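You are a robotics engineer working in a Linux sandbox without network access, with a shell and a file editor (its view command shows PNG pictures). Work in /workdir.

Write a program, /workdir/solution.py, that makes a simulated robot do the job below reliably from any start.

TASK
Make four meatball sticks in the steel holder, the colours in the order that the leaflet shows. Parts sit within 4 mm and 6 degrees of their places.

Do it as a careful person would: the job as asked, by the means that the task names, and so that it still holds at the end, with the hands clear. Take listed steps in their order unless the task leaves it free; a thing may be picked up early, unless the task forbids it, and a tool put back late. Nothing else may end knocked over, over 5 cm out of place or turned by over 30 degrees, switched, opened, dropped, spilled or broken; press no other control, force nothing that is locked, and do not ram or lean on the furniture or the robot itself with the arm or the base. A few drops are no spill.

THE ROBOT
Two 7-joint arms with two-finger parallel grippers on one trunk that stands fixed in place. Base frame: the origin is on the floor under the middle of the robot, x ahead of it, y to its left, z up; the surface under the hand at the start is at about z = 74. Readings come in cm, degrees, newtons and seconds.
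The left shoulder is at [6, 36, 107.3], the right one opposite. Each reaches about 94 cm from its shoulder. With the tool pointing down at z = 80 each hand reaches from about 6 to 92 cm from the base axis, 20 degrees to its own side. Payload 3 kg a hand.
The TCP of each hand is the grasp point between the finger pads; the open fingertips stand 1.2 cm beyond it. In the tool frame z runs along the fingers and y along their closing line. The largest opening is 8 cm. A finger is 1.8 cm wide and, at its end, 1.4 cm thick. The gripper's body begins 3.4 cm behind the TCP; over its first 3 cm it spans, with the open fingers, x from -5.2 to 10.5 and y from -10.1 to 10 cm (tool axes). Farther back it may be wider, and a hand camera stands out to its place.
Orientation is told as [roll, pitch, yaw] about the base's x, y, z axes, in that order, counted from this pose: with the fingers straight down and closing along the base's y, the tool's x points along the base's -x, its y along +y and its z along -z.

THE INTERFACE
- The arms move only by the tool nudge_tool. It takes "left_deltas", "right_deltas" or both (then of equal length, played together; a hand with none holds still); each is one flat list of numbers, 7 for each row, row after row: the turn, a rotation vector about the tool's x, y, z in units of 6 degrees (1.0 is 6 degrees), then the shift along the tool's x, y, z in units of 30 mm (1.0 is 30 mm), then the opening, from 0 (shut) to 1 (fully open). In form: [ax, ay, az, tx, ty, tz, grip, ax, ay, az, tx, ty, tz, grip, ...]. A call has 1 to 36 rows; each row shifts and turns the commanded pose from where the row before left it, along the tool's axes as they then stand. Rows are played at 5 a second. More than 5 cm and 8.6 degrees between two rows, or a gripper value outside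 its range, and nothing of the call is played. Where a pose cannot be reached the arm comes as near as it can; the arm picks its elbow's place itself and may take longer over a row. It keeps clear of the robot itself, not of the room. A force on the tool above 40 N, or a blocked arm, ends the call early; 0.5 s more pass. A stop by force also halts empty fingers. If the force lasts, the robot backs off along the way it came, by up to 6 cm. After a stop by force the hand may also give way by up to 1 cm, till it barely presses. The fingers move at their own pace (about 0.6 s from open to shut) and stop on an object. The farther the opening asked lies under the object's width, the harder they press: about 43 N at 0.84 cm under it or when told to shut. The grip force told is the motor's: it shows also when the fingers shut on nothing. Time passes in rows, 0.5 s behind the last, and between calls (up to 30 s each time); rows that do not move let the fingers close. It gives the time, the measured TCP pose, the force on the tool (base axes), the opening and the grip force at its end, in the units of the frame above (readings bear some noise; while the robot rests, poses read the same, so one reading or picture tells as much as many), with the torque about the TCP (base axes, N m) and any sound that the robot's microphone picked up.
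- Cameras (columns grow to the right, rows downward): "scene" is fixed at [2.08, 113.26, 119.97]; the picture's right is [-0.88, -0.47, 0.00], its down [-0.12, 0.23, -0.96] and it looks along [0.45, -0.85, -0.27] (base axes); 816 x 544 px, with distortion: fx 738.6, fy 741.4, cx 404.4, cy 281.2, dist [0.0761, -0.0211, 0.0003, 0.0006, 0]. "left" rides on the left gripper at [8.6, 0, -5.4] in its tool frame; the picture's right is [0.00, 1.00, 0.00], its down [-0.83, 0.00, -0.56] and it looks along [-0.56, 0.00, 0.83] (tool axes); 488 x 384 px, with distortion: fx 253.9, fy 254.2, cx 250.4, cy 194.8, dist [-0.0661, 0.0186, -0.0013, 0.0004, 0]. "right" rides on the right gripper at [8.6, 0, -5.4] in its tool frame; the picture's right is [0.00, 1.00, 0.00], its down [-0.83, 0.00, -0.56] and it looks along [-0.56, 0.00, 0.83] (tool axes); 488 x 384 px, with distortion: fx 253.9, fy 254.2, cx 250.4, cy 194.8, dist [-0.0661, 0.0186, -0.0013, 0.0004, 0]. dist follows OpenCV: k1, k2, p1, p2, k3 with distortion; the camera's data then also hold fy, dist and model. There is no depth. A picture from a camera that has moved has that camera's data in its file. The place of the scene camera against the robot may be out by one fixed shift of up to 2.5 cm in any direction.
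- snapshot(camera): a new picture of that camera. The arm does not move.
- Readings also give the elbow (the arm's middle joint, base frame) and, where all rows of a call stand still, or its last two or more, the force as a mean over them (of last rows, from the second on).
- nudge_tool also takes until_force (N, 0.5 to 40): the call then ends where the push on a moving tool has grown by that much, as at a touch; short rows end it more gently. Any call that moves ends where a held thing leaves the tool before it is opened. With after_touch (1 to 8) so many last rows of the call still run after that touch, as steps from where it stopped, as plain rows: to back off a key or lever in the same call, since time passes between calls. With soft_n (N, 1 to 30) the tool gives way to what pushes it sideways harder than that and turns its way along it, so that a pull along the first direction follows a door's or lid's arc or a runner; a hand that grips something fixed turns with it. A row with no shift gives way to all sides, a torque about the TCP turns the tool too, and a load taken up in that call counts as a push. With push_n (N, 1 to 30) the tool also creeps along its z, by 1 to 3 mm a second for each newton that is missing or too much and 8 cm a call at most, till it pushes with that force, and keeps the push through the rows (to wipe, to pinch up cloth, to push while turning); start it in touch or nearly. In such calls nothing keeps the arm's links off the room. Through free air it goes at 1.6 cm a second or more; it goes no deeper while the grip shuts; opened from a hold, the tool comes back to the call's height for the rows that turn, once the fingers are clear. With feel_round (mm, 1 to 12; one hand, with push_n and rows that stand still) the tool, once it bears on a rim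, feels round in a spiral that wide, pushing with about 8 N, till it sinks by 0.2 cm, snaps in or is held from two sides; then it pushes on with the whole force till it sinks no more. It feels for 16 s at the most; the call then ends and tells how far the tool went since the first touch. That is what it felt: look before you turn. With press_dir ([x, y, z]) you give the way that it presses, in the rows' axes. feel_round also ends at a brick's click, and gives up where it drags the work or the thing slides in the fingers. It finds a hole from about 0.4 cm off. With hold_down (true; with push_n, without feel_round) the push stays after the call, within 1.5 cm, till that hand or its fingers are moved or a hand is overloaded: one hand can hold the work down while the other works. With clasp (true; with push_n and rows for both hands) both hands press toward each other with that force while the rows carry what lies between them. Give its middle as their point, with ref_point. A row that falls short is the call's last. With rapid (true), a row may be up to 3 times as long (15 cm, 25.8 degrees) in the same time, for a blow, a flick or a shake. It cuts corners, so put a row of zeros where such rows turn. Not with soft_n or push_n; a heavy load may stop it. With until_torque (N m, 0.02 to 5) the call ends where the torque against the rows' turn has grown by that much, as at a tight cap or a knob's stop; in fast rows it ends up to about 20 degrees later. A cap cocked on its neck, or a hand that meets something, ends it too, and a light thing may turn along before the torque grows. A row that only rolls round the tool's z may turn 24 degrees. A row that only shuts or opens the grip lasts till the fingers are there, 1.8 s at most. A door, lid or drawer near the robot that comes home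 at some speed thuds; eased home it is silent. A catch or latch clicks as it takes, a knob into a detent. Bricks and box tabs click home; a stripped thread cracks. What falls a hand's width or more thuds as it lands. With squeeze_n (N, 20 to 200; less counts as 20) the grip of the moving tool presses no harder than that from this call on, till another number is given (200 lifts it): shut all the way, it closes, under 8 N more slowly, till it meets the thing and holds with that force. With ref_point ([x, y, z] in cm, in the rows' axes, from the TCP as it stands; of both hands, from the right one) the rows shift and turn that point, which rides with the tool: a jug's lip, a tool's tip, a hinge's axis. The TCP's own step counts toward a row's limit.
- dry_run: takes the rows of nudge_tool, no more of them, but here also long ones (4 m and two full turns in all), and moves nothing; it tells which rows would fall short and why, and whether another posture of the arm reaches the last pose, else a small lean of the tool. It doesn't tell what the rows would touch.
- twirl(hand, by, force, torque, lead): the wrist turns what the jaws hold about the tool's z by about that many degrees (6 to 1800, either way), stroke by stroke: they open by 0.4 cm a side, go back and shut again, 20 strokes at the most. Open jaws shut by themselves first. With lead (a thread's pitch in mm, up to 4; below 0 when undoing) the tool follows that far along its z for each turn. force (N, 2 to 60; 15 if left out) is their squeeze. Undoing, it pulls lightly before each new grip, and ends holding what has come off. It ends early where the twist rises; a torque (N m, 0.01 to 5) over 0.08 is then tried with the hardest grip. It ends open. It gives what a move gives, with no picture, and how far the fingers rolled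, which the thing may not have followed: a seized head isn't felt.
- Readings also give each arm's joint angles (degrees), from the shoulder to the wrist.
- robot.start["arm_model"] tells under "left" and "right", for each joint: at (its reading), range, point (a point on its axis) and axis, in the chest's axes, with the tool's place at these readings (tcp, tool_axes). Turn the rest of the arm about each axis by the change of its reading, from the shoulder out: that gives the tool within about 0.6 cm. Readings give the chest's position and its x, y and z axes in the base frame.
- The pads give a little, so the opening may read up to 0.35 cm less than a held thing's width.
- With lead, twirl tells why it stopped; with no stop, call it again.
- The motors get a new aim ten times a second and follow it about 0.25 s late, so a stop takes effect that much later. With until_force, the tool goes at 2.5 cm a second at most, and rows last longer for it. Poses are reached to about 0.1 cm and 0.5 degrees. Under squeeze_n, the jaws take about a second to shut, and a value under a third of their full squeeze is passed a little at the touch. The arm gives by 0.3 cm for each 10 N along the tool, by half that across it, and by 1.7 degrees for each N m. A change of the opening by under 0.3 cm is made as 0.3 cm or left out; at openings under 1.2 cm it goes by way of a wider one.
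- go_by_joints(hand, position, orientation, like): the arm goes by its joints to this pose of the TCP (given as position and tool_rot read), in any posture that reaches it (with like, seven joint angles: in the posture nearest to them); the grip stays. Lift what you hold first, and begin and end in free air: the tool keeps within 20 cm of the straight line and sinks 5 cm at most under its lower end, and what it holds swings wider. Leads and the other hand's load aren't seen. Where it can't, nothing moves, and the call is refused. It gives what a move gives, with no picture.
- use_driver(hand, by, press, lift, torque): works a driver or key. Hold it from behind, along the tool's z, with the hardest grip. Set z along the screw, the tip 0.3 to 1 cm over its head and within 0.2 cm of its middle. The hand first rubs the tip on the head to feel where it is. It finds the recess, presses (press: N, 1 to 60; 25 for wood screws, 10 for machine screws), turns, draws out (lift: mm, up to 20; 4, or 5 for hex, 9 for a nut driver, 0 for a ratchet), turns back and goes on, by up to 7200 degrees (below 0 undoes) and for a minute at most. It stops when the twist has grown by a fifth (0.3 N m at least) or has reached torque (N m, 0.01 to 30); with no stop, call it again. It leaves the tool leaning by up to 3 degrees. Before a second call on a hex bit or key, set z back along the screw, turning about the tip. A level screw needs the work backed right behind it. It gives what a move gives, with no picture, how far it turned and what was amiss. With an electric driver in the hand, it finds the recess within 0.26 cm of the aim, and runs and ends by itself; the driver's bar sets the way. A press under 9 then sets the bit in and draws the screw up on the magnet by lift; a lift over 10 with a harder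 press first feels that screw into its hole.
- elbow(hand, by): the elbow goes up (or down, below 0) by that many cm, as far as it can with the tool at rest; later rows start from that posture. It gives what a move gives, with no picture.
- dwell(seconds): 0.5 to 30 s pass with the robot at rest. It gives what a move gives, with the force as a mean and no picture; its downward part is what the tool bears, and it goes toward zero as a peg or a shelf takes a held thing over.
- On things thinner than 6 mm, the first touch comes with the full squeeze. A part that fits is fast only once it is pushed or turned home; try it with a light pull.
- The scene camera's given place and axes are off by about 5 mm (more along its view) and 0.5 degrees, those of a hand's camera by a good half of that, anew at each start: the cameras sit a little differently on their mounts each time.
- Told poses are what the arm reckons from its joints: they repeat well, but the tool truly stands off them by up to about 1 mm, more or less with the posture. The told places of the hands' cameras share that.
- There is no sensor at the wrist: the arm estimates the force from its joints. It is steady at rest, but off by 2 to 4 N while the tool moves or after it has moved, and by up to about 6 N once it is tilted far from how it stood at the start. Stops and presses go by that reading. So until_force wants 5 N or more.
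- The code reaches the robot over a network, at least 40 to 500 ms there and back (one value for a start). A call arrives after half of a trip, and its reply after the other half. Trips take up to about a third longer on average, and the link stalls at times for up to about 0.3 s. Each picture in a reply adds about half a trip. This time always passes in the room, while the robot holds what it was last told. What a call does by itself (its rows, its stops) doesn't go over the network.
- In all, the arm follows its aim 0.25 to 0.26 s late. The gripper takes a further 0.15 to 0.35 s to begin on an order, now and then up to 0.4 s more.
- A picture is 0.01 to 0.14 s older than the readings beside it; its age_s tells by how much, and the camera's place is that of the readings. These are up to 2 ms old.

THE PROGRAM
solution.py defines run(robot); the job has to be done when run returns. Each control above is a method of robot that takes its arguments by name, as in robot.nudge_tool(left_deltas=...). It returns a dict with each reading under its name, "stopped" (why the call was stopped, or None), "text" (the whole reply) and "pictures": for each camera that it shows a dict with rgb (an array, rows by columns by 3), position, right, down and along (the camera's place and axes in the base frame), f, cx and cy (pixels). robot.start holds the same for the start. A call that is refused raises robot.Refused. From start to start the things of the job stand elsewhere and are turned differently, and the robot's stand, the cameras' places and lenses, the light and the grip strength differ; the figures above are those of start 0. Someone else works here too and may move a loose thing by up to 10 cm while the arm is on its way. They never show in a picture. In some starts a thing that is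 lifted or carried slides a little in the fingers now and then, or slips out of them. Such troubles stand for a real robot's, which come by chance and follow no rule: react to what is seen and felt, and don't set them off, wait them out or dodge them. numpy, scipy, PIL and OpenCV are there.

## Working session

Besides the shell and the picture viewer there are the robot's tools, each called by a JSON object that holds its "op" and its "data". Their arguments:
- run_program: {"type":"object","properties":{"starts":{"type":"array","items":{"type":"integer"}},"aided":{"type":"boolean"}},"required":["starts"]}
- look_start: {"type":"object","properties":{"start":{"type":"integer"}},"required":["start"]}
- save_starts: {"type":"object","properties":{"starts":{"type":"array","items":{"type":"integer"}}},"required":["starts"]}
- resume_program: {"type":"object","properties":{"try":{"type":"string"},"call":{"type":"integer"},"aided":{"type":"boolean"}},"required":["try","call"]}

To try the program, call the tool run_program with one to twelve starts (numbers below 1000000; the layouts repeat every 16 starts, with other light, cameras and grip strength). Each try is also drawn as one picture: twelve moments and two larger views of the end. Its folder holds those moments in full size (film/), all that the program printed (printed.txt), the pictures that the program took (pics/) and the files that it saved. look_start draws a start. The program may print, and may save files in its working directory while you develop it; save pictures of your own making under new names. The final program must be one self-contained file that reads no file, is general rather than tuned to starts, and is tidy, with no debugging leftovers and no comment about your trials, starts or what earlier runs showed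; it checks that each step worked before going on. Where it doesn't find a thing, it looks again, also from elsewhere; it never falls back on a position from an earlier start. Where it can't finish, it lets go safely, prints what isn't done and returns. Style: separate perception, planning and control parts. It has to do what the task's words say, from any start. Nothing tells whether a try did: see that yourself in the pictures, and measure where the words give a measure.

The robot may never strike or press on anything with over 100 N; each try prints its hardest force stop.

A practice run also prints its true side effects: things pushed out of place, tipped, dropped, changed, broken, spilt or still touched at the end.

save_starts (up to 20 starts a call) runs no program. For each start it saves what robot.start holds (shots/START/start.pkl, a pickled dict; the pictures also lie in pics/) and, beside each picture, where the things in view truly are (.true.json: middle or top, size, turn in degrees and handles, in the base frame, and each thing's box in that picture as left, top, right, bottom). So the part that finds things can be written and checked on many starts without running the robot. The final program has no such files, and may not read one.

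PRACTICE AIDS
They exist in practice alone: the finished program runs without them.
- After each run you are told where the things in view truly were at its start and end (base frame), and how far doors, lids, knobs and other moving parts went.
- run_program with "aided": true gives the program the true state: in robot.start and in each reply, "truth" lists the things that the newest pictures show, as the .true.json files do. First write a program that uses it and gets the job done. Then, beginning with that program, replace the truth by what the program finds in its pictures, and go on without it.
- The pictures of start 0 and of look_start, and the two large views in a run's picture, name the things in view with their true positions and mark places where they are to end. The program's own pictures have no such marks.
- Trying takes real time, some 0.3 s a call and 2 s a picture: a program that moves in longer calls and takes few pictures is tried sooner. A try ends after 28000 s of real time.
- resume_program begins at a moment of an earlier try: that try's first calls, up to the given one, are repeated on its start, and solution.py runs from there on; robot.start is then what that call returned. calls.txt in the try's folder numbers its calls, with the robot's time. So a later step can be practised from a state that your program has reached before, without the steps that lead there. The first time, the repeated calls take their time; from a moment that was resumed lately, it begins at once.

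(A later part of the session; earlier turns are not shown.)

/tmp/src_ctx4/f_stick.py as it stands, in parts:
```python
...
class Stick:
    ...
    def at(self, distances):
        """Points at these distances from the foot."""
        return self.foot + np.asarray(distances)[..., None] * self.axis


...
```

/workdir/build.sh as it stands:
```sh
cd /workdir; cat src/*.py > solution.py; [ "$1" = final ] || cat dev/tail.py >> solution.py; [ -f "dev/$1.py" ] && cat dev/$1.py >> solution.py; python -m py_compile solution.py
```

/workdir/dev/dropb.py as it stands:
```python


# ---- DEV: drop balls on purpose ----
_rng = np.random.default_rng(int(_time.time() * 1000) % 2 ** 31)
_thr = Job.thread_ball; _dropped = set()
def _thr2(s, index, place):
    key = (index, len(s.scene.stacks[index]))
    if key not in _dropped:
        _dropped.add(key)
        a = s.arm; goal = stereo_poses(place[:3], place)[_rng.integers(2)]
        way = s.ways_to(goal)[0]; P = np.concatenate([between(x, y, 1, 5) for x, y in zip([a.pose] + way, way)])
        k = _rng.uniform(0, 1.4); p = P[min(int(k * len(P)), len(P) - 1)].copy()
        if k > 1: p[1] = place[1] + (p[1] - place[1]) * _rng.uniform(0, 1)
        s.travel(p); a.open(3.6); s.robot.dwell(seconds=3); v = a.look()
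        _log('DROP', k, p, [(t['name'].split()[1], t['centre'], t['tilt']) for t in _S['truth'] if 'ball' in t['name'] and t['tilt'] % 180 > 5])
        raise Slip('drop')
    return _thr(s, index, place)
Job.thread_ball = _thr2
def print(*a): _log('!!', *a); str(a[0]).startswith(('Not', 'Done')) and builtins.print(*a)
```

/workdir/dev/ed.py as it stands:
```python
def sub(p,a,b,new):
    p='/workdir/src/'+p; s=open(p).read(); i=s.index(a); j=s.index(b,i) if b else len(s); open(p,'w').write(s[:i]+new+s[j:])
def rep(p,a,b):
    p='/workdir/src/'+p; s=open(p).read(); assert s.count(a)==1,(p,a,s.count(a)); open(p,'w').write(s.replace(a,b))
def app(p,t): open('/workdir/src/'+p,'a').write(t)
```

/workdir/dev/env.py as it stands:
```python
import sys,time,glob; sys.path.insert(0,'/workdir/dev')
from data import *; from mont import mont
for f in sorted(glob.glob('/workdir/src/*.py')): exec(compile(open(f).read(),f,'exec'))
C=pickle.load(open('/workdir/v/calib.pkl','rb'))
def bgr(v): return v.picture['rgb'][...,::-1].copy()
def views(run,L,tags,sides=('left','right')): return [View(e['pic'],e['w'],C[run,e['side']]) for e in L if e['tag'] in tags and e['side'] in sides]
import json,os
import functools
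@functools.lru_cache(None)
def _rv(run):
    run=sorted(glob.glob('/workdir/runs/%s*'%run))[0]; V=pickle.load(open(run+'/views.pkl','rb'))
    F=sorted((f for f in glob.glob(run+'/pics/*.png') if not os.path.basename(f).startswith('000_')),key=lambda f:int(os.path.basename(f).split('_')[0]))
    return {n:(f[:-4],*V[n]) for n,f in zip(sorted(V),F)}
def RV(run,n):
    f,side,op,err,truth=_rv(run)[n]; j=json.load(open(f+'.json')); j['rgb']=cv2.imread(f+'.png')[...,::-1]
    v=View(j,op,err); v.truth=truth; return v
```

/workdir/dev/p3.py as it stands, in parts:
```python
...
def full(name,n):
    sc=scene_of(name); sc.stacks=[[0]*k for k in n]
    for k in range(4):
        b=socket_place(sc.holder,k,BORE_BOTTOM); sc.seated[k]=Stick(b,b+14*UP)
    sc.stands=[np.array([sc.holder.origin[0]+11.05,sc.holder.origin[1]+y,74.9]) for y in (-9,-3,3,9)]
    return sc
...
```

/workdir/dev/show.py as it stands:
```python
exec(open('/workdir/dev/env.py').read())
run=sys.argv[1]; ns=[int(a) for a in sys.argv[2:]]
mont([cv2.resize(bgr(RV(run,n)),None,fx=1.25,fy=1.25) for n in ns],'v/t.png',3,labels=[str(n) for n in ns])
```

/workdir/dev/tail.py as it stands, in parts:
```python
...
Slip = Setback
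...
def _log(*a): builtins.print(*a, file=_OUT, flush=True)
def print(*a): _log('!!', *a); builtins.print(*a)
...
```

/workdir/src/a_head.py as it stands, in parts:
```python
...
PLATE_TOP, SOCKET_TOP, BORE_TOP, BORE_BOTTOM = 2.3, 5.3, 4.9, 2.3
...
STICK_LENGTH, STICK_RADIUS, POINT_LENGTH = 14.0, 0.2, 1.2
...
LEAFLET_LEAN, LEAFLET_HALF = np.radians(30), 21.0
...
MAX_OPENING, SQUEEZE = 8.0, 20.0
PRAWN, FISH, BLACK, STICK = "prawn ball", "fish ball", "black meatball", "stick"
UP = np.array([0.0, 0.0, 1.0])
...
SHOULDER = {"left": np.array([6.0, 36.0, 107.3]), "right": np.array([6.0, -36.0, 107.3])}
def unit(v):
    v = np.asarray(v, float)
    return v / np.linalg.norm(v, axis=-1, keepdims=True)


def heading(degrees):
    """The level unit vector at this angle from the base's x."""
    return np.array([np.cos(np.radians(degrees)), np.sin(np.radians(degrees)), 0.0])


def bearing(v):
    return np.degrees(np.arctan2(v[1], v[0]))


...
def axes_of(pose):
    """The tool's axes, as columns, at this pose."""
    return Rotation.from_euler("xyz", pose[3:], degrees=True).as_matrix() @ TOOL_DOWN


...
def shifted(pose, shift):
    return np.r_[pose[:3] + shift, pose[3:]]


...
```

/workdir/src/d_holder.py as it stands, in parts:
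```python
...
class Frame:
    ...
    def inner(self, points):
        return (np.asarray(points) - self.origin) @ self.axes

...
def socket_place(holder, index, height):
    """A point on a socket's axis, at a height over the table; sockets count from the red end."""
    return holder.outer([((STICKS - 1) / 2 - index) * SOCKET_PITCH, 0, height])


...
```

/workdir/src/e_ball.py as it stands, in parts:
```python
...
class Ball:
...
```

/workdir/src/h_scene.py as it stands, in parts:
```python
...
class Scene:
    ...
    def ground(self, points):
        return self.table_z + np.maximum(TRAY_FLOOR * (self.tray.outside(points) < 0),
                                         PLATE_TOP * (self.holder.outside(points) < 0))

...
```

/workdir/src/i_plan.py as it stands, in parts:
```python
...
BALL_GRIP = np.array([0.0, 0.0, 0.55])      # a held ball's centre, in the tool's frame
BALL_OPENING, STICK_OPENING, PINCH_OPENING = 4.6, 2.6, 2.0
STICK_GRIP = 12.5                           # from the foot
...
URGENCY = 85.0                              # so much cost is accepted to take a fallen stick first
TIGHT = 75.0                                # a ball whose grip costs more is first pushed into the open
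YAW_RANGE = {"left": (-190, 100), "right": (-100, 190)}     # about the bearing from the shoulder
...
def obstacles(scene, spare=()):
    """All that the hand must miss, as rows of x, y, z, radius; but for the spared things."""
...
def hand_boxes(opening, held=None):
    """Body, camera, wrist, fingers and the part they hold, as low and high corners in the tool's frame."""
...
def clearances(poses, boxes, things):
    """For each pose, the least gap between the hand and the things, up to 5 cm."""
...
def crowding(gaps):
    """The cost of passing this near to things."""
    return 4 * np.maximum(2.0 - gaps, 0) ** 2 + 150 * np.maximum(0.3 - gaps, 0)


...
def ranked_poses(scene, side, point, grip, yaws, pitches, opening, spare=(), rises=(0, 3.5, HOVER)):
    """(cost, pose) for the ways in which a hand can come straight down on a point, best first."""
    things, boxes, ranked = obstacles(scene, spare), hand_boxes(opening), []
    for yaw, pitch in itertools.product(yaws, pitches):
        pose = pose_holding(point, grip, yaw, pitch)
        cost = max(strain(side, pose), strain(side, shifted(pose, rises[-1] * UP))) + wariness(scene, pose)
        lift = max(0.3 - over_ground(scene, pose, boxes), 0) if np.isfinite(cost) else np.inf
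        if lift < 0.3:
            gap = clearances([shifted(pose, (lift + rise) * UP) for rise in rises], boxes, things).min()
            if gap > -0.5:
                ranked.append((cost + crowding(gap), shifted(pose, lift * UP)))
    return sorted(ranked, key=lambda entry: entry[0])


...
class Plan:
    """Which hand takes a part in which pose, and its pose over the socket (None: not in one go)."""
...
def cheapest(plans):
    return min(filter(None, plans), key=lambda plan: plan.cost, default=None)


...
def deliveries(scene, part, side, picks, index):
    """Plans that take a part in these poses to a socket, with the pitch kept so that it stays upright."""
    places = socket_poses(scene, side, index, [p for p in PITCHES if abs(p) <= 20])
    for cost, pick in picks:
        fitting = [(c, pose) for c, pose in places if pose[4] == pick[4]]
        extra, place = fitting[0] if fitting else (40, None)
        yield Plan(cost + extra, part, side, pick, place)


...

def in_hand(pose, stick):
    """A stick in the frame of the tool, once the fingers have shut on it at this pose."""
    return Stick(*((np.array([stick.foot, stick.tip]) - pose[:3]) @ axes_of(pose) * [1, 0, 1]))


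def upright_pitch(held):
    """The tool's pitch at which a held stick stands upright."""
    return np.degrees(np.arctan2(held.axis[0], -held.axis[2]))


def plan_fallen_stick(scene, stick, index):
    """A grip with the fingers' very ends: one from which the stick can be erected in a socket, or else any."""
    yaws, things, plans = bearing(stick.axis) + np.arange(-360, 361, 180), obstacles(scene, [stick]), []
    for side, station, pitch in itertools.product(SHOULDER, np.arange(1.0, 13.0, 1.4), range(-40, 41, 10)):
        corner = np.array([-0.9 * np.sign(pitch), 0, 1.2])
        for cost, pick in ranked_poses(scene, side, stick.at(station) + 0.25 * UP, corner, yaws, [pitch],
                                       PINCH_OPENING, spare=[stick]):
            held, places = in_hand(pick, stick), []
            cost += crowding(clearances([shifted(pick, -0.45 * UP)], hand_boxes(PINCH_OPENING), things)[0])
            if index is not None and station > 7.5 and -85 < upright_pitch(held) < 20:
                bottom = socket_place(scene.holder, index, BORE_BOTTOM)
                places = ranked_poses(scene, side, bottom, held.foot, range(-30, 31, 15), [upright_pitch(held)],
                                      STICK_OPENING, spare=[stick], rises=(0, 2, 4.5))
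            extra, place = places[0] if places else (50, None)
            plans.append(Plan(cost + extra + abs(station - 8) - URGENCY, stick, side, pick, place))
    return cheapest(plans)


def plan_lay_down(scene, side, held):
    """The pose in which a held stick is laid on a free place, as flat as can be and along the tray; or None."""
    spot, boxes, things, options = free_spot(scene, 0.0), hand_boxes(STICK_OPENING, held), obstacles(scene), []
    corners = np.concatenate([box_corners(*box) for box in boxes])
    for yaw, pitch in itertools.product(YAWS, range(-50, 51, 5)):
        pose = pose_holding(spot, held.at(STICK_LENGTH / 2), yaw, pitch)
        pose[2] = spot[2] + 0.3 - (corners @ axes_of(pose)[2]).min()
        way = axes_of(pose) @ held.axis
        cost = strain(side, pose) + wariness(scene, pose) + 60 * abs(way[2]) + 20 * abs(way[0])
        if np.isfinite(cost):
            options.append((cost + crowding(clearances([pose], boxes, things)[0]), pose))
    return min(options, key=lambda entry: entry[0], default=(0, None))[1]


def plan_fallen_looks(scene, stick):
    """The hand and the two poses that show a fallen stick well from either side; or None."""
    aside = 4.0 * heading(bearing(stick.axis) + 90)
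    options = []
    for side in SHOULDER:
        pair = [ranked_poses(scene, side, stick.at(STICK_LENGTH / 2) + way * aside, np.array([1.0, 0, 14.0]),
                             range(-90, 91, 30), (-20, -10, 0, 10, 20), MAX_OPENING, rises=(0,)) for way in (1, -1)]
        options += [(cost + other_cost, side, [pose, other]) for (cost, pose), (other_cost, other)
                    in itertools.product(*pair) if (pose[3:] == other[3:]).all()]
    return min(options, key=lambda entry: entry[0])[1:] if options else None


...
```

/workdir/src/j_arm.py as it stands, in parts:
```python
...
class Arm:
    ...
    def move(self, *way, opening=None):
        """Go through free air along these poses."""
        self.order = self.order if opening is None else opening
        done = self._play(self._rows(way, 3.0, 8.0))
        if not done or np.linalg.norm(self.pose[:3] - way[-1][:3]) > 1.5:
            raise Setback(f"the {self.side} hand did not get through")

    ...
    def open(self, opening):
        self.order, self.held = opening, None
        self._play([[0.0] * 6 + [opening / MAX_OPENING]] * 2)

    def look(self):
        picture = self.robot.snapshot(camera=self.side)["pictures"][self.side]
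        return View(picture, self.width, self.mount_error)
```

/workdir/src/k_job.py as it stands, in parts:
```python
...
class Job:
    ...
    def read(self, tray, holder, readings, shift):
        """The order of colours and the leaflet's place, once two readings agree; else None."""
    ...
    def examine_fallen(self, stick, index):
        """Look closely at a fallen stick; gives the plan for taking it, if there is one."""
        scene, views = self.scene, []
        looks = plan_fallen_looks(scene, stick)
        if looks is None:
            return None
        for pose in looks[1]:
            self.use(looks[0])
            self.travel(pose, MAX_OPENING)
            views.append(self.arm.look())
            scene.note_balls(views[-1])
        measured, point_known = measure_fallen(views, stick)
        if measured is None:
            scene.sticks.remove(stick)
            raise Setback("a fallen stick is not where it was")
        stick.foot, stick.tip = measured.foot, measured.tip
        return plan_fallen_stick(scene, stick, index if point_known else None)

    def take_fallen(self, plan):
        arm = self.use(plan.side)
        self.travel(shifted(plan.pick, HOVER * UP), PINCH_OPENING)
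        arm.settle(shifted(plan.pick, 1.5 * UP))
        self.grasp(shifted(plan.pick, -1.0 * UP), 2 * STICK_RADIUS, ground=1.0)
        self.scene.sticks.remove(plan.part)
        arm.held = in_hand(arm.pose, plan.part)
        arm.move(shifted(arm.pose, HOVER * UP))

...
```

```bash
cd /workdir && sed -i 's/way = s.ways_to(goal)\[0\]/way = next(s.ways_to(goal))/' dev/dropb.py; r=runs/016_start5; sed -n '36,330p' $r/out.txt | cut -c1-230 | grep -v "^ *#[0-9]* [lr] [0-9]*  \[" | head -170
```

```text
  look V50 [82.78 -6.78 98.09] [('stick', [81.5, -2.7, 81.9], 3), ('stick', [81.4, -9.2, 81.9], 3)]
= locate_leaflet  -> Frame(origin=array([89.6 ,  1.73, 74.03]), yaw=np.float64(91.52132531076235), half=array([21.,  0.]))
= standing_sticks  -> (S[81.6  -8.9  74.93]>[81.03 -9.4  88.91], S[81.56  8.89 74.93]>[82.06  9.55 88.91], S[81.55  2.97 74.93]>[82.15  3.57 88.91], S[81.59 -3.   74.93]>[81.24 -2.34 88.91])
> seat_stick (0) t=53
  = plan_standing_stick  -> Plan(13 S[81.56  8.89 74.93]>[82.06  9.55 88.91] left pick [ 82.     9.48  87.41   0.   -10.   -30.  ] place [-10.   0.])
  > take_standing (Plan(13 S[81.56  8.89 74.93]>[82.06  9.55 88.91] left pick [ 82.     9.48  87.41   0.   -10.   -30.  ] place [-10.   0.])) t=53
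    > measure_stick  t=60
        look V55 [82.79 12.54 92.24] [('stick', [81.9, 9.3, 81.9], 3)]
        look V57 [79.64  7.19 92.25] [('stick', [81.9, 9.3, 81.9], 3), ('stick', [81.9, 3.3, 81.9], 3), ('fish', [77.8, 4.8, 76.1], 0)]
    = measure_stick  -> (S[81.73  8.94 74.93]>[82.18  9.59 88.9 ], V57)
    > grasp ([ 82.13   9.52  87.41   0.   -10.   -30.  ], 0.40) t=67
        #59 l 8 F [82.1, 9.47, 87.42] [0.2, -10.5, -29.9] w 2.59 [-0.2, 1.6, 0.1] 
!! a part slipped out of the left hand
> let_go () t=74
> seat_stick (0) t=74
  = plan_standing_stick  -> Plan(9 S[81.56  8.89 74.93]>[82.06  9.55 88.91] left pick [ 82.     9.48  87.41   0.   -10.   -30.  ] place [-10.   0.])
  > take_standing (Plan(9 S[81.56  8.89 74.93]>[82.06  9.55 88.91] left pick [ 82.     9.48  87.41   0.   -10.   -30.  ] place [-10.   0.])) t=74
    > measure_stick  t=74
        look V65 [82.84 12.72 92.36] []
        look V67 [79.71  7.21 92.34] [('stick', [80.6, 6.6, 76.9], 106), ('stick', [81.9, 3.3, 81.9], 3), ('fish', [77.8, 4.8, 76.1], 0)]
    = measure_stick  -> (None, V67)
!! a stick is not where it was
> let_go () t=77
> seat_stick (0) t=77
  > search (<function Job.seat_stick.<locals>.<lambda> at 0x7fe1d4903c40>) t=77
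      look V70 [ 54.74  29.06 105.02] [('black', [53.5, 26.5, 75.2], 0)]
      look V73 [ 71.83  31.95 100.81] []
      look V76 [75.21 39.04 97.08] []
      look V79 [ 58.86   8.91 102.86] [('prawn', [55.8, 9.4, 75.2], 0)]
      look V82 [69.73 12.92 96.96] []
      look V85 [69.66  3.7  97.06] []
    = fit_plate  -> Frame(origin=array([70.76,  0.  , 74.03]), yaw=np.float64(89.81045833531927), half=array([13.,  3.]))
    = standing_sticks  -> (S[81.85  2.87 74.93]>[82.32  3.53 88.91])
    = fallen_sticks  -> (S[83.75 12.5  78.95]>[77.67  0.5  75.06], S[83.77 12.52 78.94]>[77.68  0.53 75.08], S[83.73 12.45 78.92]>[77.64  0.45 75.04], S[83.76 12.51 78.94]>[77.67  0.51 75.07], S[83.83 12.63 78.97]>[77.73  0.63 75.
  > examine_fallen (S[83.75 12.5  78.95]>[77.67  0.5  75.06], 0) t=90
    = plan_fallen_looks  -> (left, ([ 80.43   4.69  90.5    0.   -20.     0.  ], [ 73.29   8.31  90.5    0.   -20.     0.  ]))
      look V88 [80.48  4.72 90.59] [('stick', [80.6, 6.6, 76.9], 106), ('stick', [81.9, 3.3, 81.9], 3), ('fish', [77.8, 4.8, 76.1], 0)]
      look V91 [73.27  8.31 90.37] []
    = measure_fallen ((V88, V91), S[83.75 12.5  78.95]>[77.67  0.5  75.06]) -> (S[83.63 12.63 79.1 ]>[77.66  0.63 75.04], True)
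    = plan_fallen_stick  -> None
  = plan_standing_stick  -> Plan(13 S[81.55  2.97 74.93]>[82.15  3.57 88.91] left pick [ 82.08   3.5   87.41   0.   -20.   -30.  ] place [-20.   0.])
  > take_standing (Plan(13 S[81.55  2.97 74.93]>[82.15  3.57 88.91] left pick [ 82.08   3.5   87.41   0.   -20.   -30.  ] place [-20.   0.])) t=94
    > measure_stick  t=94
        look V94 [79.01  1.65 92.06] [('stick', [81.9, 3.3, 81.9], 3), ('fish', [77.8, 4.8, 76.1], 0)]
        look V96 [82.1   7.15 92.09] [('stick', [80.6, 6.6, 76.9], 106), ('stick', [81.9, 3.3, 81.9], 3), ('fish', [77.8, 4.8, 76.1], 0)]
    = measure_stick  -> (S[81.82  2.93 74.92]>[82.27  3.58 88.9 ], V96)
    > grasp ([ 82.22   3.51  87.4    0.   -20.   -30.  ], 0.40) t=100
        #98 l 8 F [82.28, 3.46, 87.43] [0.0, -20.0, -30.1] w 2.63 [2.1, 0.6, -0.5] 
  > insert_stick (0, 0.00) t=106
      look V103 [70.78  9.88 92.68] [('stick', [70.6, 9.9, 86.5], 0)]
    = held_stick (V103, S[ 4.34 -0.   11.7 ]>[-0.52  0.   -1.41]) -> S[ 4.88 -0.01 11.49]>[-0.59  0.   -1.4 ]
      look V105 [70.82  9.72 92.57] [('stick', [70.9, 9.7, 86.4], 3)]
    = held_stick (V105, S[ 4.88 -0.01 11.49]>[-0.59  0.   -1.4 ]) -> S[ 4.68 -0.01 11.57]>[-0.57  0.   -1.41]
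      #107 l 16 F [70.78, 9.76, 89.49] [-0.4, -22.3, 0.0] w 0.32 [2.6, 0.7, 1.2] stopped in row 13 (left hand): the force on the tool changed by as much as was asked; the commanded pose now l
  > check_seat (0) t=115
    > measure_stick  t=115
        look V112 [70.79 12.89 95.3 ] [('stick', [70.7, 9.8, 83.3], 0)]
        look V114 [70.81  6.63 95.21] [('stick', [70.7, 9.8, 83.3], 0)]
    = measure_stick  -> (S[70.9   9.71 76.28]>[70.76  9.77 90.28], V114)
  = check_seat  -> True
> seat_stick (1) t=118
  > examine_fallen (S[83.63 12.63 79.1 ]>[77.66  0.63 75.04], 1) t=118
    = plan_fallen_looks  -> (left, ([ 80.38   4.85  90.57   0.   -20.     0.  ], [ 73.21   8.41  90.57   0.   -20.     0.  ]))
      look V117 [80.37  4.81 90.59] [('stick', [80.6, 6.6, 76.9], 106), ('fish', [77.8, 4.8, 76.1], 0)]
      look V120 [73.24  8.57 90.6 ] [('stick', [70.7, 9.8, 83.3], 0)]
    = measure_fallen ((V117, V120), S[83.63 12.63 79.1 ]>[77.66  0.63 75.04]) -> (S[83.65 12.62 79.07]>[77.63  0.62 75.11], True)
    = plan_fallen_stick  -> None
  = plan_standing_stick  -> Plan(18 S[81.59 -3.   74.93]>[81.24 -2.34 88.91] right pick [ 81.28  -2.41  87.42   0.   -20.     0.  ] place [-20.   0.])
  > take_standing (Plan(18 S[81.59 -3.   74.93]>[81.24 -2.34 88.91] right pick [ 81.28  -2.41  87.42   0.   -20.     0.  ] place [-20.   0.])) t=121
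    > measure_stick  t=126
        look V125 [79.7  -5.81 92.02] [('stick', [81.5, -2.7, 81.9], 3), ('stick', [81.4, -9.2, 81.9], 3)]
        look V127 [79.62  0.86 92.16] [('stick', [81.5, -2.7, 81.9], 3), ('fish', [77.8, 4.8, 76.1], 0)]
    = measure_stick  -> (S[81.87 -2.91 74.94]>[81.36 -2.24 88.91], V127)
    > grasp ([ 81.41  -2.31  87.41   0.   -20.     0.  ], 0.40) t=136
        #130 r 8 F [81.4, -2.34, 87.38] [-0.1, -20.0, 0.1] w 2.59 [-0.4, 0.8, 0.0] 
  > insert_stick (1, 0.00) t=141
      look V135 [70.79  3.43 93.02] [('stick', [70.6, 3.3, 87.4], 1)]
    = held_stick (V135, S[ 3.82 -0.   11.85]>[-0.47  0.   -1.46]) -> S[ 4.01 -0.02 11.79]>[-0.5   0.   -1.46]
      #137 r 16 F [70.74, 3.4, 88.82] [-0.1, -18.7, 0.4] w 0.32 [1.5, 1.9, 0.2] stopped in row 16 (right hand): the force on the tool changed by as much as was asked; the commanded pose now 
  > check_seat (1) t=151
    > measure_stick  t=151
        look V142 [69.92  6.6  95.43] [('stick', [70.7, 9.8, 83.3], 0), ('stick', [70.7, 3.3, 83.3], 0)]
        look V144 [69.88  0.19 95.28] [('stick', [70.7, 3.3, 83.3], 0)]
    = measure_stick  -> (S[70.73  3.34 76.38]>[70.84  3.41 90.38], V144)
  = check_seat  -> True
> seat_stick (2) t=153
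  > examine_fallen (S[83.65 12.62 79.07]>[77.63  0.62 75.11], 2) t=153
    = plan_fallen_looks  -> (left, ([ 80.89   6.75  90.59   0.   -20.   -30.  ], [ 73.73  10.34  90.59   0.   -20.   -30.  ]))
      look V149 [80.9   6.76 90.41] [('stick', [80.6, 6.6, 76.9], 106), ('fish', [77.8, 4.8, 76.1], 0)]
      look V152 [73.78 10.48 90.46] [('stick', [70.7, 9.8, 83.3], 0)]
    = measure_fallen ((V149, V152), S[83.65 12.62 79.07]>[77.63  0.62 75.11]) -> (S[83.58 12.57 79.  ]>[77.59  0.55 75.04], True)
    = plan_fallen_stick  -> None
  = plan_standing_stick  -> Plan(20 S[81.6  -8.9  74.93]>[81.03 -9.4  88.91] right pick [ 81.09  -9.35  87.41   0.   -10.     0.  ] place [-10.   0.])
  > take_standing (Plan(20 S[81.6  -8.9  74.93]>[81.03 -9.4  88.91] right pick [ 81.09  -9.35  87.41   0.   -10.     0.  ] place [-10.   0.])) t=164
    > measure_stick  t=170
        look V157 [ 80.38 -12.63  92.34] [('stick', [81.4, -9.2, 81.9], 3)]
        look V159 [80.28 -6.16 92.35] [('stick', [81.4, -9.2, 81.9], 3)]
    = measure_stick  -> (S[81.84 -8.9  74.94]>[81.29 -9.47 88.92], V159)
    > grasp ([ 81.35  -9.41  87.42   0.   -10.     0.  ], 0.40) t=177
        #162 r 8 F [81.41, -9.45, 87.42] [-0.3, -10.1, -0.2] w 2.63 [-1.9, 1.8, -0.4] 
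  > insert_stick (2, 0.00) t=183
      look V167 [70.82 -3.01 92.98] [('stick', [70.6, -3.1, 87.4], 1)]
    = held_stick (V167, S[ 1.79  0.   12.37]>[-0.16 -0.   -1.49]) -> S[ 1.77 -0.   12.37]>[-0.16  0.   -1.5 ]
      #169 r 16 F [70.81, -3.15, 88.84] [0.0, -7.9, 0.1] w 0.32 [-0.3, 1.6, 0.5] stopped in row 16 (right hand): the force on the tool changed by as much as was asked; the commanded pose now 
  > check_seat (2) t=192
    > measure_stick  t=192
        look V174 [70.77  0.07 95.48] [('stick', [70.6, 3.3, 83.3], 0), ('stick', [70.9, -3.4, 83.3], 3)]
        look V176 [70.77 -6.39 95.45] [('stick', [70.9, -3.4, 83.3], 3)]
    = measure_stick  -> (S[70.73 -3.16 76.38]>[71.3  -3.54 90.37], V176)
  = check_seat  -> True
> seat_stick (3) t=195
  > examine_fallen (S[83.58 12.57 79.  ]>[77.59  0.55 75.04], 3) t=195
    = plan_fallen_looks  -> (left, ([ 80.83   6.7   90.52   0.   -20.   -30.  ], [ 73.67  10.27  90.52   0.   -20.   -30.  ]))
      look V181 [80.83  6.68 90.4 ] [('stick', [80.6, 6.6, 76.9], 106), ('fish', [77.8, 4.8, 76.1], 0)]
      look V184 [73.61 10.42 90.47] [('stick', [70.7, 9.8, 83.3], 0)]
    = measure_fallen ((V181, V184), S[83.58 12.57 79.  ]>[77.59  0.55 75.04]) -> (S[83.73 12.37 78.67]>[77.69  0.36 74.77], True)
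    = plan_fallen_stick  -> None
  = plan_standing_stick  -> None
!! no stick is known that a hand can take
> let_go () t=206
> seat_stick (3) t=206
  > examine_fallen (S[83.73 12.37 78.67]>[77.69  0.36 74.77], 3) t=206
    = plan_fallen_looks  -> (left, ([ 80.95   6.49  90.21   0.   -20.   -30.  ], [ 73.8   10.08  90.21   0.   -20.   -30.  ]))
      look V187 [80.91  6.54 90.12] [('stick', [80.6, 6.6, 76.9], 106), ('fish', [77.8, 4.8, 76.1], 0)]
      look V190 [73.82 10.09 90.08] [('stick', [70.7, 9.8, 83.3], 0)]
    = measure_fallen ((V187, V190), S[83.73 12.37 78.67]>[77.69  0.36 74.77]) -> (S[83.6  12.66 79.05]>[77.57  0.65 75.14], True)
    = plan_fallen_stick  -> None
  = plan_standing_stick  -> None
!! no stick is known that a hand can take
> let_go () t=211
> seat_stick (3) t=211
  > examine_fallen (S[83.6  12.66 79.05]>[77.57  0.65 75.14], 3) t=211
    = plan_fallen_looks  -> (left, ([ 80.83   6.78  90.59   0.   -20.   -30.  ], [ 73.68  10.37  90.59   0.   -20.   -30.  ]))
      look V193 [80.77  6.78 90.63] [('stick', [80.6, 6.6, 76.9], 106), ('fish', [77.8, 4.8, 76.1], 0)]
      look V196 [73.67 10.43 90.45] [('stick', [70.7, 9.8, 83.3], 0)]
    = measure_fallen ((V193, V196), S[83.6  12.66 79.05]>[77.57  0.65 75.14]) -> (S[83.58 12.66 79.07]>[77.58  0.65 75.12], True)
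    = plan_fallen_stick  -> None
  = plan_standing_stick  -> None
!! no stick is known that a hand can take
> let_go () t=215
> seat_stick (3) t=215
  > examine_fallen (S[83.58 12.66 79.07]>[77.58  0.65 75.12], 3) t=215
    = plan_fallen_looks  -> (left, ([ 80.82   6.79  90.59   0.   -20.   -30.  ], [ 73.67  10.37  90.59   0.   -20.   -30.  ]))
      look V199 [80.89  6.77 90.51] [('stick', [80.6, 6.6, 76.9], 106), ('fish', [77.8, 4.8, 76.1], 0)]
      look V202 [73.69 10.51 90.59] [('stick', [70.7, 9.8, 83.3], 0)]
    = measure_fallen ((V199, V202), S[83.58 12.66 79.07]>[77.58  0.65 75.12]) -> (S[83.64 12.61 78.97]>[77.63  0.59 75.03], True)
    = plan_fallen_stick  -> None
  = plan_standing_stick  -> None
!! no stick is known that a hand can take
> let_go () t=220
> seat_stick (3) t=220
  > examine_fallen (S[83.64 12.61 78.97]>[77.63  0.59 75.03], 3) t=220
    = plan_fallen_looks  -> (left, ([ 80.88   6.73  90.5    0.   -20.   -30.  ], [ 73.73  10.32  90.5    0.   -20.   -30.  ]))
      look V205 [80.85  6.71 90.43] [('stick', [80.6, 6.6, 76.9], 106), ('fish', [77.8, 4.8, 76.1], 0)]
      look V208 [73.65 10.38 90.5 ] [('stick', [70.7, 9.8, 83.3], 0)]
    = measure_fallen ((V205, V208), S[83.64 12.61 78.97]>[77.63  0.59 75.03]) -> (S[83.67 12.51 78.89]>[77.67  0.49 74.94], True)
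    = plan_fallen_stick  -> None
  = plan_standing_stick  -> None
!! no stick is known that a hand can take
> let_go () t=224
> seat_stick (3) t=224
  > examine_fallen (S[83.67 12.51 78.89]>[77.67  0.49 74.94], 3) t=224
    = plan_fallen_looks  -> (left, ([ 80.92   6.64  90.41   0.   -20.   -30.  ], [ 73.76  10.2   90.41   0.   -20.   -30.  ]))
      look V211 [81.04  6.64 90.44] [('stick', [80.6, 6.6, 76.9], 106), ('fish', [77.8, 4.8, 76.1], 0)]
      look V214 [73.68 10.29 90.33] [('stick', [70.7, 9.8, 83.3], 0)]
    = measure_fallen ((V211, V214), S[83.67 12.51 78.89]>[77.67  0.49 74.94]) -> (S[83.6  12.61 79.02]>[77.59  0.6  75.08], True)
    = plan_fallen_stick  -> None
  = plan_standing_stick  -> None
!! no stick is known that a hand can take
> let_go () t=229
```

```bash
cd /workdir && cat dev/drop.py; python dev/show.py 016_start5 67 82 88 117 181 184; grep -h "DROP" runs/011*/out.txt | cut -c1-250
```

```text
# ---- DEV: drop sticks on purpose ----
_rng = np.random.default_rng(int(_time.time() * 1000) % 2 ** 31)
_ins = Job.insert_stick; _drops = [0]; _armed = [True]
def _ins2(s, index, yaw):
    if _drops[0] <= index and abs(s.arm.held.axis[2]) > 0.8:
        _drops[0] = index + 1
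        a = s.arm; goal = socket_place(s.scene.holder, index, SOCKET_TOP + 1 + 12.5)
        k = _rng.uniform(0, 0.85)
        p = a.pose.copy(); p[:3] += k * (goal - p[:3]) + np.r_[_rng.normal(0, .4, 2), 0]
        s.travel(p); _log('DROP', k); a.open(2.6); s.robot.dwell(seconds=2)
        raise Slip('forced drop')
    return _ins(s, index, yaw)
Job.insert_stick = _ins2
Job.add_ball = lambda s, i: s.scene.stacks[i].append('x')
DROP 0.727155812058085
DROP 0.5755332973491636
DROP 0.27876781151229707
DROP 0.23937922249734123
DROP 0.21377207010155191
DROP 0.13785873843584737
DROP 0.5607698821464048
DROP 0.34885448214992215
DROP 0.49098959961250443
DROP 0.332314376148268
DROP 0.02212739088248502
DROP 0.8487562256099972
DROP 0.3305023363549622
DROP 0.021796670232920996
DROP 0.25606487102818837
DROP 0.47853288236424735
```

View /workdir/v/t.png

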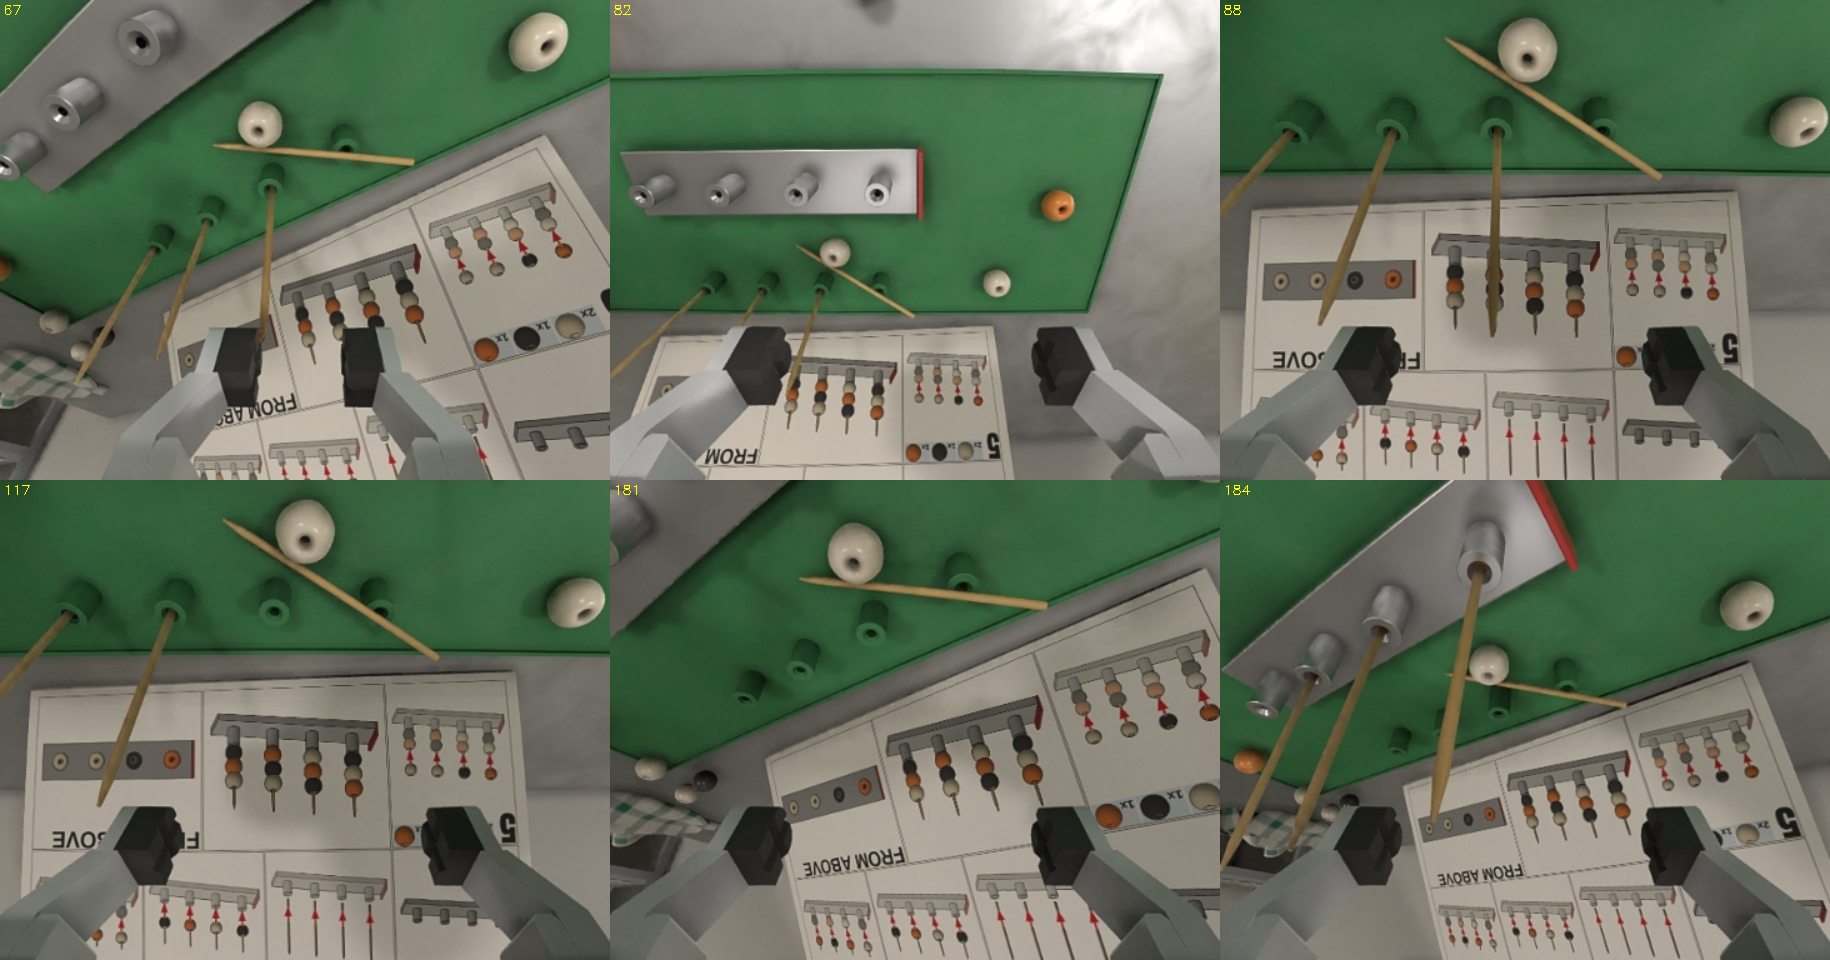

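```bash
cd /workdir && cat > /tmp/e.py <<'E'
exec(open('/workdir/dev/ed.py').read())
sub('i_plan.py','def in_hand(','def upright_pitch(','''def in_hand(pose, stick):
    """A stick in the frame of the tool, once the fingers have shut on it at this pose and brought it into line."""
    axes = axes_of(pose)
    station = (pose[:3] + 0.8 * axes[:, 2] - stick.foot) @ stick.axis
    grip, axis = (stick.at(station) - pose[:3]) @ axes * [1, 0, 1], unit(stick.axis @ axes * [1, 0, 1])
    return Stick(grip - station * axis, grip + (STICK_LENGTH - station) * axis)


''')
sub('i_plan.py','def plan_fallen_stick(','def plan_lay_down(','''def pinch_opening(stick, yaw):
    """The opening that passes over a fallen stick with the hand at this yaw, in line with it or askew."""
    return 2.0 + 2.0 * abs(np.tan(np.radians(yaw - bearing(stick.axis))))


def pinches(scene, stick, skews):
    """(cost, side, pose, distance from the foot) for the grips on a fallen stick with the fingers' very ends."""
    things = obstacles(scene, [stick])
    for skew, side, station, pitch in itertools.product(skews, SHOULDER, np.arange(1.0, 13.0, 1.4), range(-50, 51, 10)):
        yaws = bearing(stick.axis) + skew + np.arange(-360, 361, 180)
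        corner, opening = np.array([-0.9 * np.sign(pitch), 0, 1.2]), pinch_opening(stick, yaws[0])
        point = stick.at(station)
        point[2] = max(point[2] - 0.5, scene.ground(point) + STICK_RADIUS) + 0.25
        for cost, pick in ranked_poses(scene, side, point, corner, yaws, [pitch], opening, spare=[stick]):
            gap = clearances([shifted(pick, -0.45 * UP)], hand_boxes(opening), things)[0]
            yield cost + crowding(gap) + abs(skew) + abs(station - 8), side, pick, station


def plan_fallen_stick(scene, stick, index):
    """A grip from which a fallen stick can be erected in a socket, or else any; askew only if none is at ease."""
    plans = []
    for cost, side, pick, station in pinches(scene, stick, [0]):
        held, places = in_hand(pick, stick), []
        if index is not None and station > 7.5 and -85 < upright_pitch(held) < 20:
            bottom = socket_place(scene.holder, index, BORE_BOTTOM)
            places = ranked_poses(scene, side, bottom, held.foot, range(-30, 31, 15), [upright_pitch(held)],
                                  STICK_OPENING, spare=[stick], rises=(0, 2, 4.5))
        extra, place = places[0] if places else (DETOUR, None)
        plans.append(Plan(cost + extra - URGENCY, stick, side, pick, place))
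    if all(plan.cost > DETOUR + 30 - URGENCY for plan in plans):
        plans += [Plan(cost + DETOUR - URGENCY, stick, side, pick)
                  for cost, side, pick, _ in pinches(scene, stick, (-45, -30, -15, 15, 30, 45))]
    return cheapest(plans)


''')
rep('i_plan.py','BALL_OPENING, STICK_OPENING, PINCH_OPENING = 4.6, 2.6, 2.0','BALL_OPENING, STICK_OPENING = 4.6, 2.6')
rep('i_plan.py','TIGHT = 75.0','DETOUR = 45.0                               # the cost of putting a part down to take it anew\nTIGHT = 75.0')
rep('i_plan.py','fitting[0] if fitting else (40, None)','fitting[0] if fitting else (DETOUR, None)')
rep('k_job.py','HOVER * UP), PINCH_OPENING)','HOVER * UP), pinch_opening(plan.part, plan.pick[5]))')
rep('i_plan.py','''    things, boxes, ranked = obstacles(scene, spare), hand_boxes(opening), []
    for yaw''','''    things, boxes, ranked = obstacles(scene, spare), hand_boxes(opening), []
    for yaw''')
E
python /tmp/e.py; cat > dev/s1.py <<'E'
exec(open('/workdir/dev/p3.py').read().rsplit('if __name__',1)[0])
rng=np.random.default_rng(1)
def state(name,nseat):
    sc=full(name,(0,0,0,0)); sc.seated={k:sc.seated[k] for k in range(nseat)}
    st=sorted(sc.stands,key=lambda p:-p[1]); sc.sticks=[Stick(p,p+14*UP) for p in st[nseat+1:]]
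    return sc,st[nseat]
if __name__=='__main__':
  sc,_=state('016_start5',3); s=Stick(np.array([83.6,12.6,79.0]),np.array([77.6,.6,75.05])); sc.sticks.append(s); sc.balls=[Ball(np.array([77.8,4.8,76.1]),FISH)]
  t=time.time(); p=plan_fallen_stick(sc,s,3); print(p and (p.cost,p.side,p.pick,p.place),time.time()-t)
  for name in sys.argv[1:]:
    for it in range(24):
        sc,st=state(name,it%4); ang=rng.uniform(0,360); foot=st+np.r_[rng.normal(0,2,2),0]; tip=foot+14*heading(ang)
        foot[2]=sc.ground(foot)+.2; tip[2]=sc.ground(tip)+.2
        x,y,_=sc.leaflet.inner(tip); 
        if y<0 and abs(x)<21: 
            for el in range(0,60,2):
                tip=foot+14*(heading(ang)*np.cos(np.radians(el))+UP*np.sin(np.radians(el))); x,y,z=sc.leaflet.inner(tip)
                if y>-z*np.tan(LEAFLET_LEAN): break
        s=Stick(foot,foot+14*unit(tip-foot)); sc.sticks.append(s); t=time.time(); p=plan_fallen_stick(sc,s,it%4)
        lk=plan_fallen_looks(sc,s)
        print(name,it%4,foot,round(ang),round(s.tip[2]),'NOLOOK' if lk is None else '',p and (round(p.cost+85),p.side,p.pick[4:],'skew',round((p.pick[5]-ang+90)%180-90),p.place is not None),round(time.time()-t,1),flush=True)
E
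timeout 570 python dev/s1.py 016_start5
```

```text
(np.float64(6.192390914431229), 'left', array([ 83.53,  11.98,  79.9 ,   0.  , -20.  ,  33.43]), None) 3.4269161224365234
016_start5 0 [83.41  9.75 75.18] 184 77  (59, 'left', array([0.  , 4.26]), 'skew', 0, False) 1.1
016_start5 1 [83.58  3.98 75.18] 342 83  (133, 'left', array([-30.  , -48.49]), 'skew', -30, False) 3.3
016_start5 2 [82.93 -2.18 75.18] 298 74  (184, 'left', array([  30.  , -212.03]), 'skew', 30, False) 3.1
016_start5 3 [81.83 -7.82 75.18] 10 82  (60, 'right', array([-30.  ,   9.92]), 'skew', 0, False) 0.5
016_start5 0 [81.44  8.13 75.18] 119 75  (51, 'left', array([  0. , -61.3]), 'skew', 0, False) 0.5
016_start5 1 [81.85  2.51 75.18] 163 77  (70, 'left', array([  0.  , -16.74]), 'skew', 0, False) 0.6
016_start5 2 [81.26 -2.89 75.18] 73 75  (251, 'left', array([-30.  ,  28.24]), 'skew', -45, False) 3.8
016_start5 3 [84.36 -6.9  75.18] 101 75  (183, 'left', array([-20.  , -34.05]), 'skew', 45, False) 3.0
016_start5 0 [77.99  8.74 75.18] 346 78  (91, 'left', array([  50. , -208.8]), 'skew', -15, False) 3.6
016_start5 1 [82.2   3.52 75.18] 100 75  (58, 'left', array([-20.  , -80.32]), 'skew', 0, False) 0.7
016_start5 2 [79.55 -3.67 75.18] 42 75  (280, 'right', array([ 20.  , 176.71]), 'skew', -45, False) 3.2
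016_start5 3 [83.06 -7.58 75.18] 221 75  (66, 'right', array([-10.  ,  40.68]), 'skew', 0, False) 0.5
016_start5 0 [78.47  9.42 75.18] 190 75  (77, 'left', array([ 0.  , -4.71]), 'skew', -15, False) 5.1
016_start5 1 [79.32  1.72 75.18] 231 77  (92, 'left', array([  20.  , -129.12]), 'skew', 0, True) 4.7
016_start5 2 [79.88 -3.11 75.18] 94 75  (128, 'left', array([10.  , 48.64]), 'skew', -45, False) 3.6
016_start5 3 [81.84 -9.92 75.18] 184 77  (59, 'right', array([  0.  , 183.92]), 'skew', 0, False) 0.6
016_start5 0 [83.55  9.73 75.18] 295 74  (131, 'left', array([-30.  , -34.93]), 'skew', 30, False) 3.1
016_start5 1 [83.23  2.09 75.18] 69 74  (246, 'left', array([-30.  ,  23.98]), 'skew', -45, False) 3.0
016_start5 2 [79.63 -1.08 75.18] 29 78  (121, 'left', array([  30.  , -180.64]), 'skew', -30, False) 3.3
016_start5 3 [79.27 -9.54 75.18] 316 74  (68, 'right', array([-10.  , -44.45]), 'skew', 0, False) 0.7
016_start5 0 [82.32  7.13 75.18] 3 83  (116, 'left', array([  50.  , -207.45]), 'skew', -30, False) 3.2
016_start5 1 [82.17  2.16 75.18] 301 74  (167, 'left', array([-30. , -59.2]), 'skew', 0, False) 3.3
016_start5 2 [83.29 -6.21 75.18] 230 75  (68, 'right', array([-20.  ,  50.16]), 'skew', 0, False) 0.6
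016_start5 3 [84.22 -9.51 75.18] 54 79 NOLOOK (96, 'right', array([-30.  ,  39.19]), 'skew', -15, False) 3.2
```

```bash
cd /workdir && cat > /tmp/e.py <<'E'
exec(open('/workdir/dev/ed.py').read())
rep('i_plan.py','range(-90, 91, 30), (-20, -10, 0, 10, 20), MAX_OPENING','range(-90, 91, 30), range(-40, 21, 10), MAX_OPENING')
rep('k_job.py','''        if looks is None:
            return None
''','''        if looks is None:
            return plan_fallen_stick(scene, stick, None)
''')
E
python /tmp/e.py; cat > dev/dropd.py <<'E'


# ---- DEV: drop sticks on purpose just over their stands ----
_rng = np.random.default_rng(int(_time.time() * 1000) % 2 ** 31)
_ins = Job.insert_stick; _drops = [0]
def _ins2(s, index, yaw):
    if abs(s.arm.held.axis[2]) > 0.8 and _drops[0] < 4 and _S.get('fresh'):
        _drops[0] += 1; _S['fresh'] = False
        a = s.arm; p = a.pose.copy(); p[:2] += _rng.normal(0, .7, 2)
        a.move(p); _log('DROP', p); a.open(2.6); s.robot.dwell(seconds=2); a.look()
        raise Slip('forced drop')
    return _ins(s, index, yaw)
Job.insert_stick = _ins2
_ts = Job.take_standing
def _ts2(s, plan): _S['fresh'] = True; return _ts(s, plan)
Job.take_standing = _ts2
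Job.add_ball = lambda s, i: s.scene.stacks[i].append('x')
Job.inspect = lambda s, i: None
ROUNDS = 1
def print(*a): _log('!!', *a); str(a[0]).startswith(('Not', 'Done')) and builtins.print(*a)
E
sh build.sh dropd
```

```text
(no output)
```

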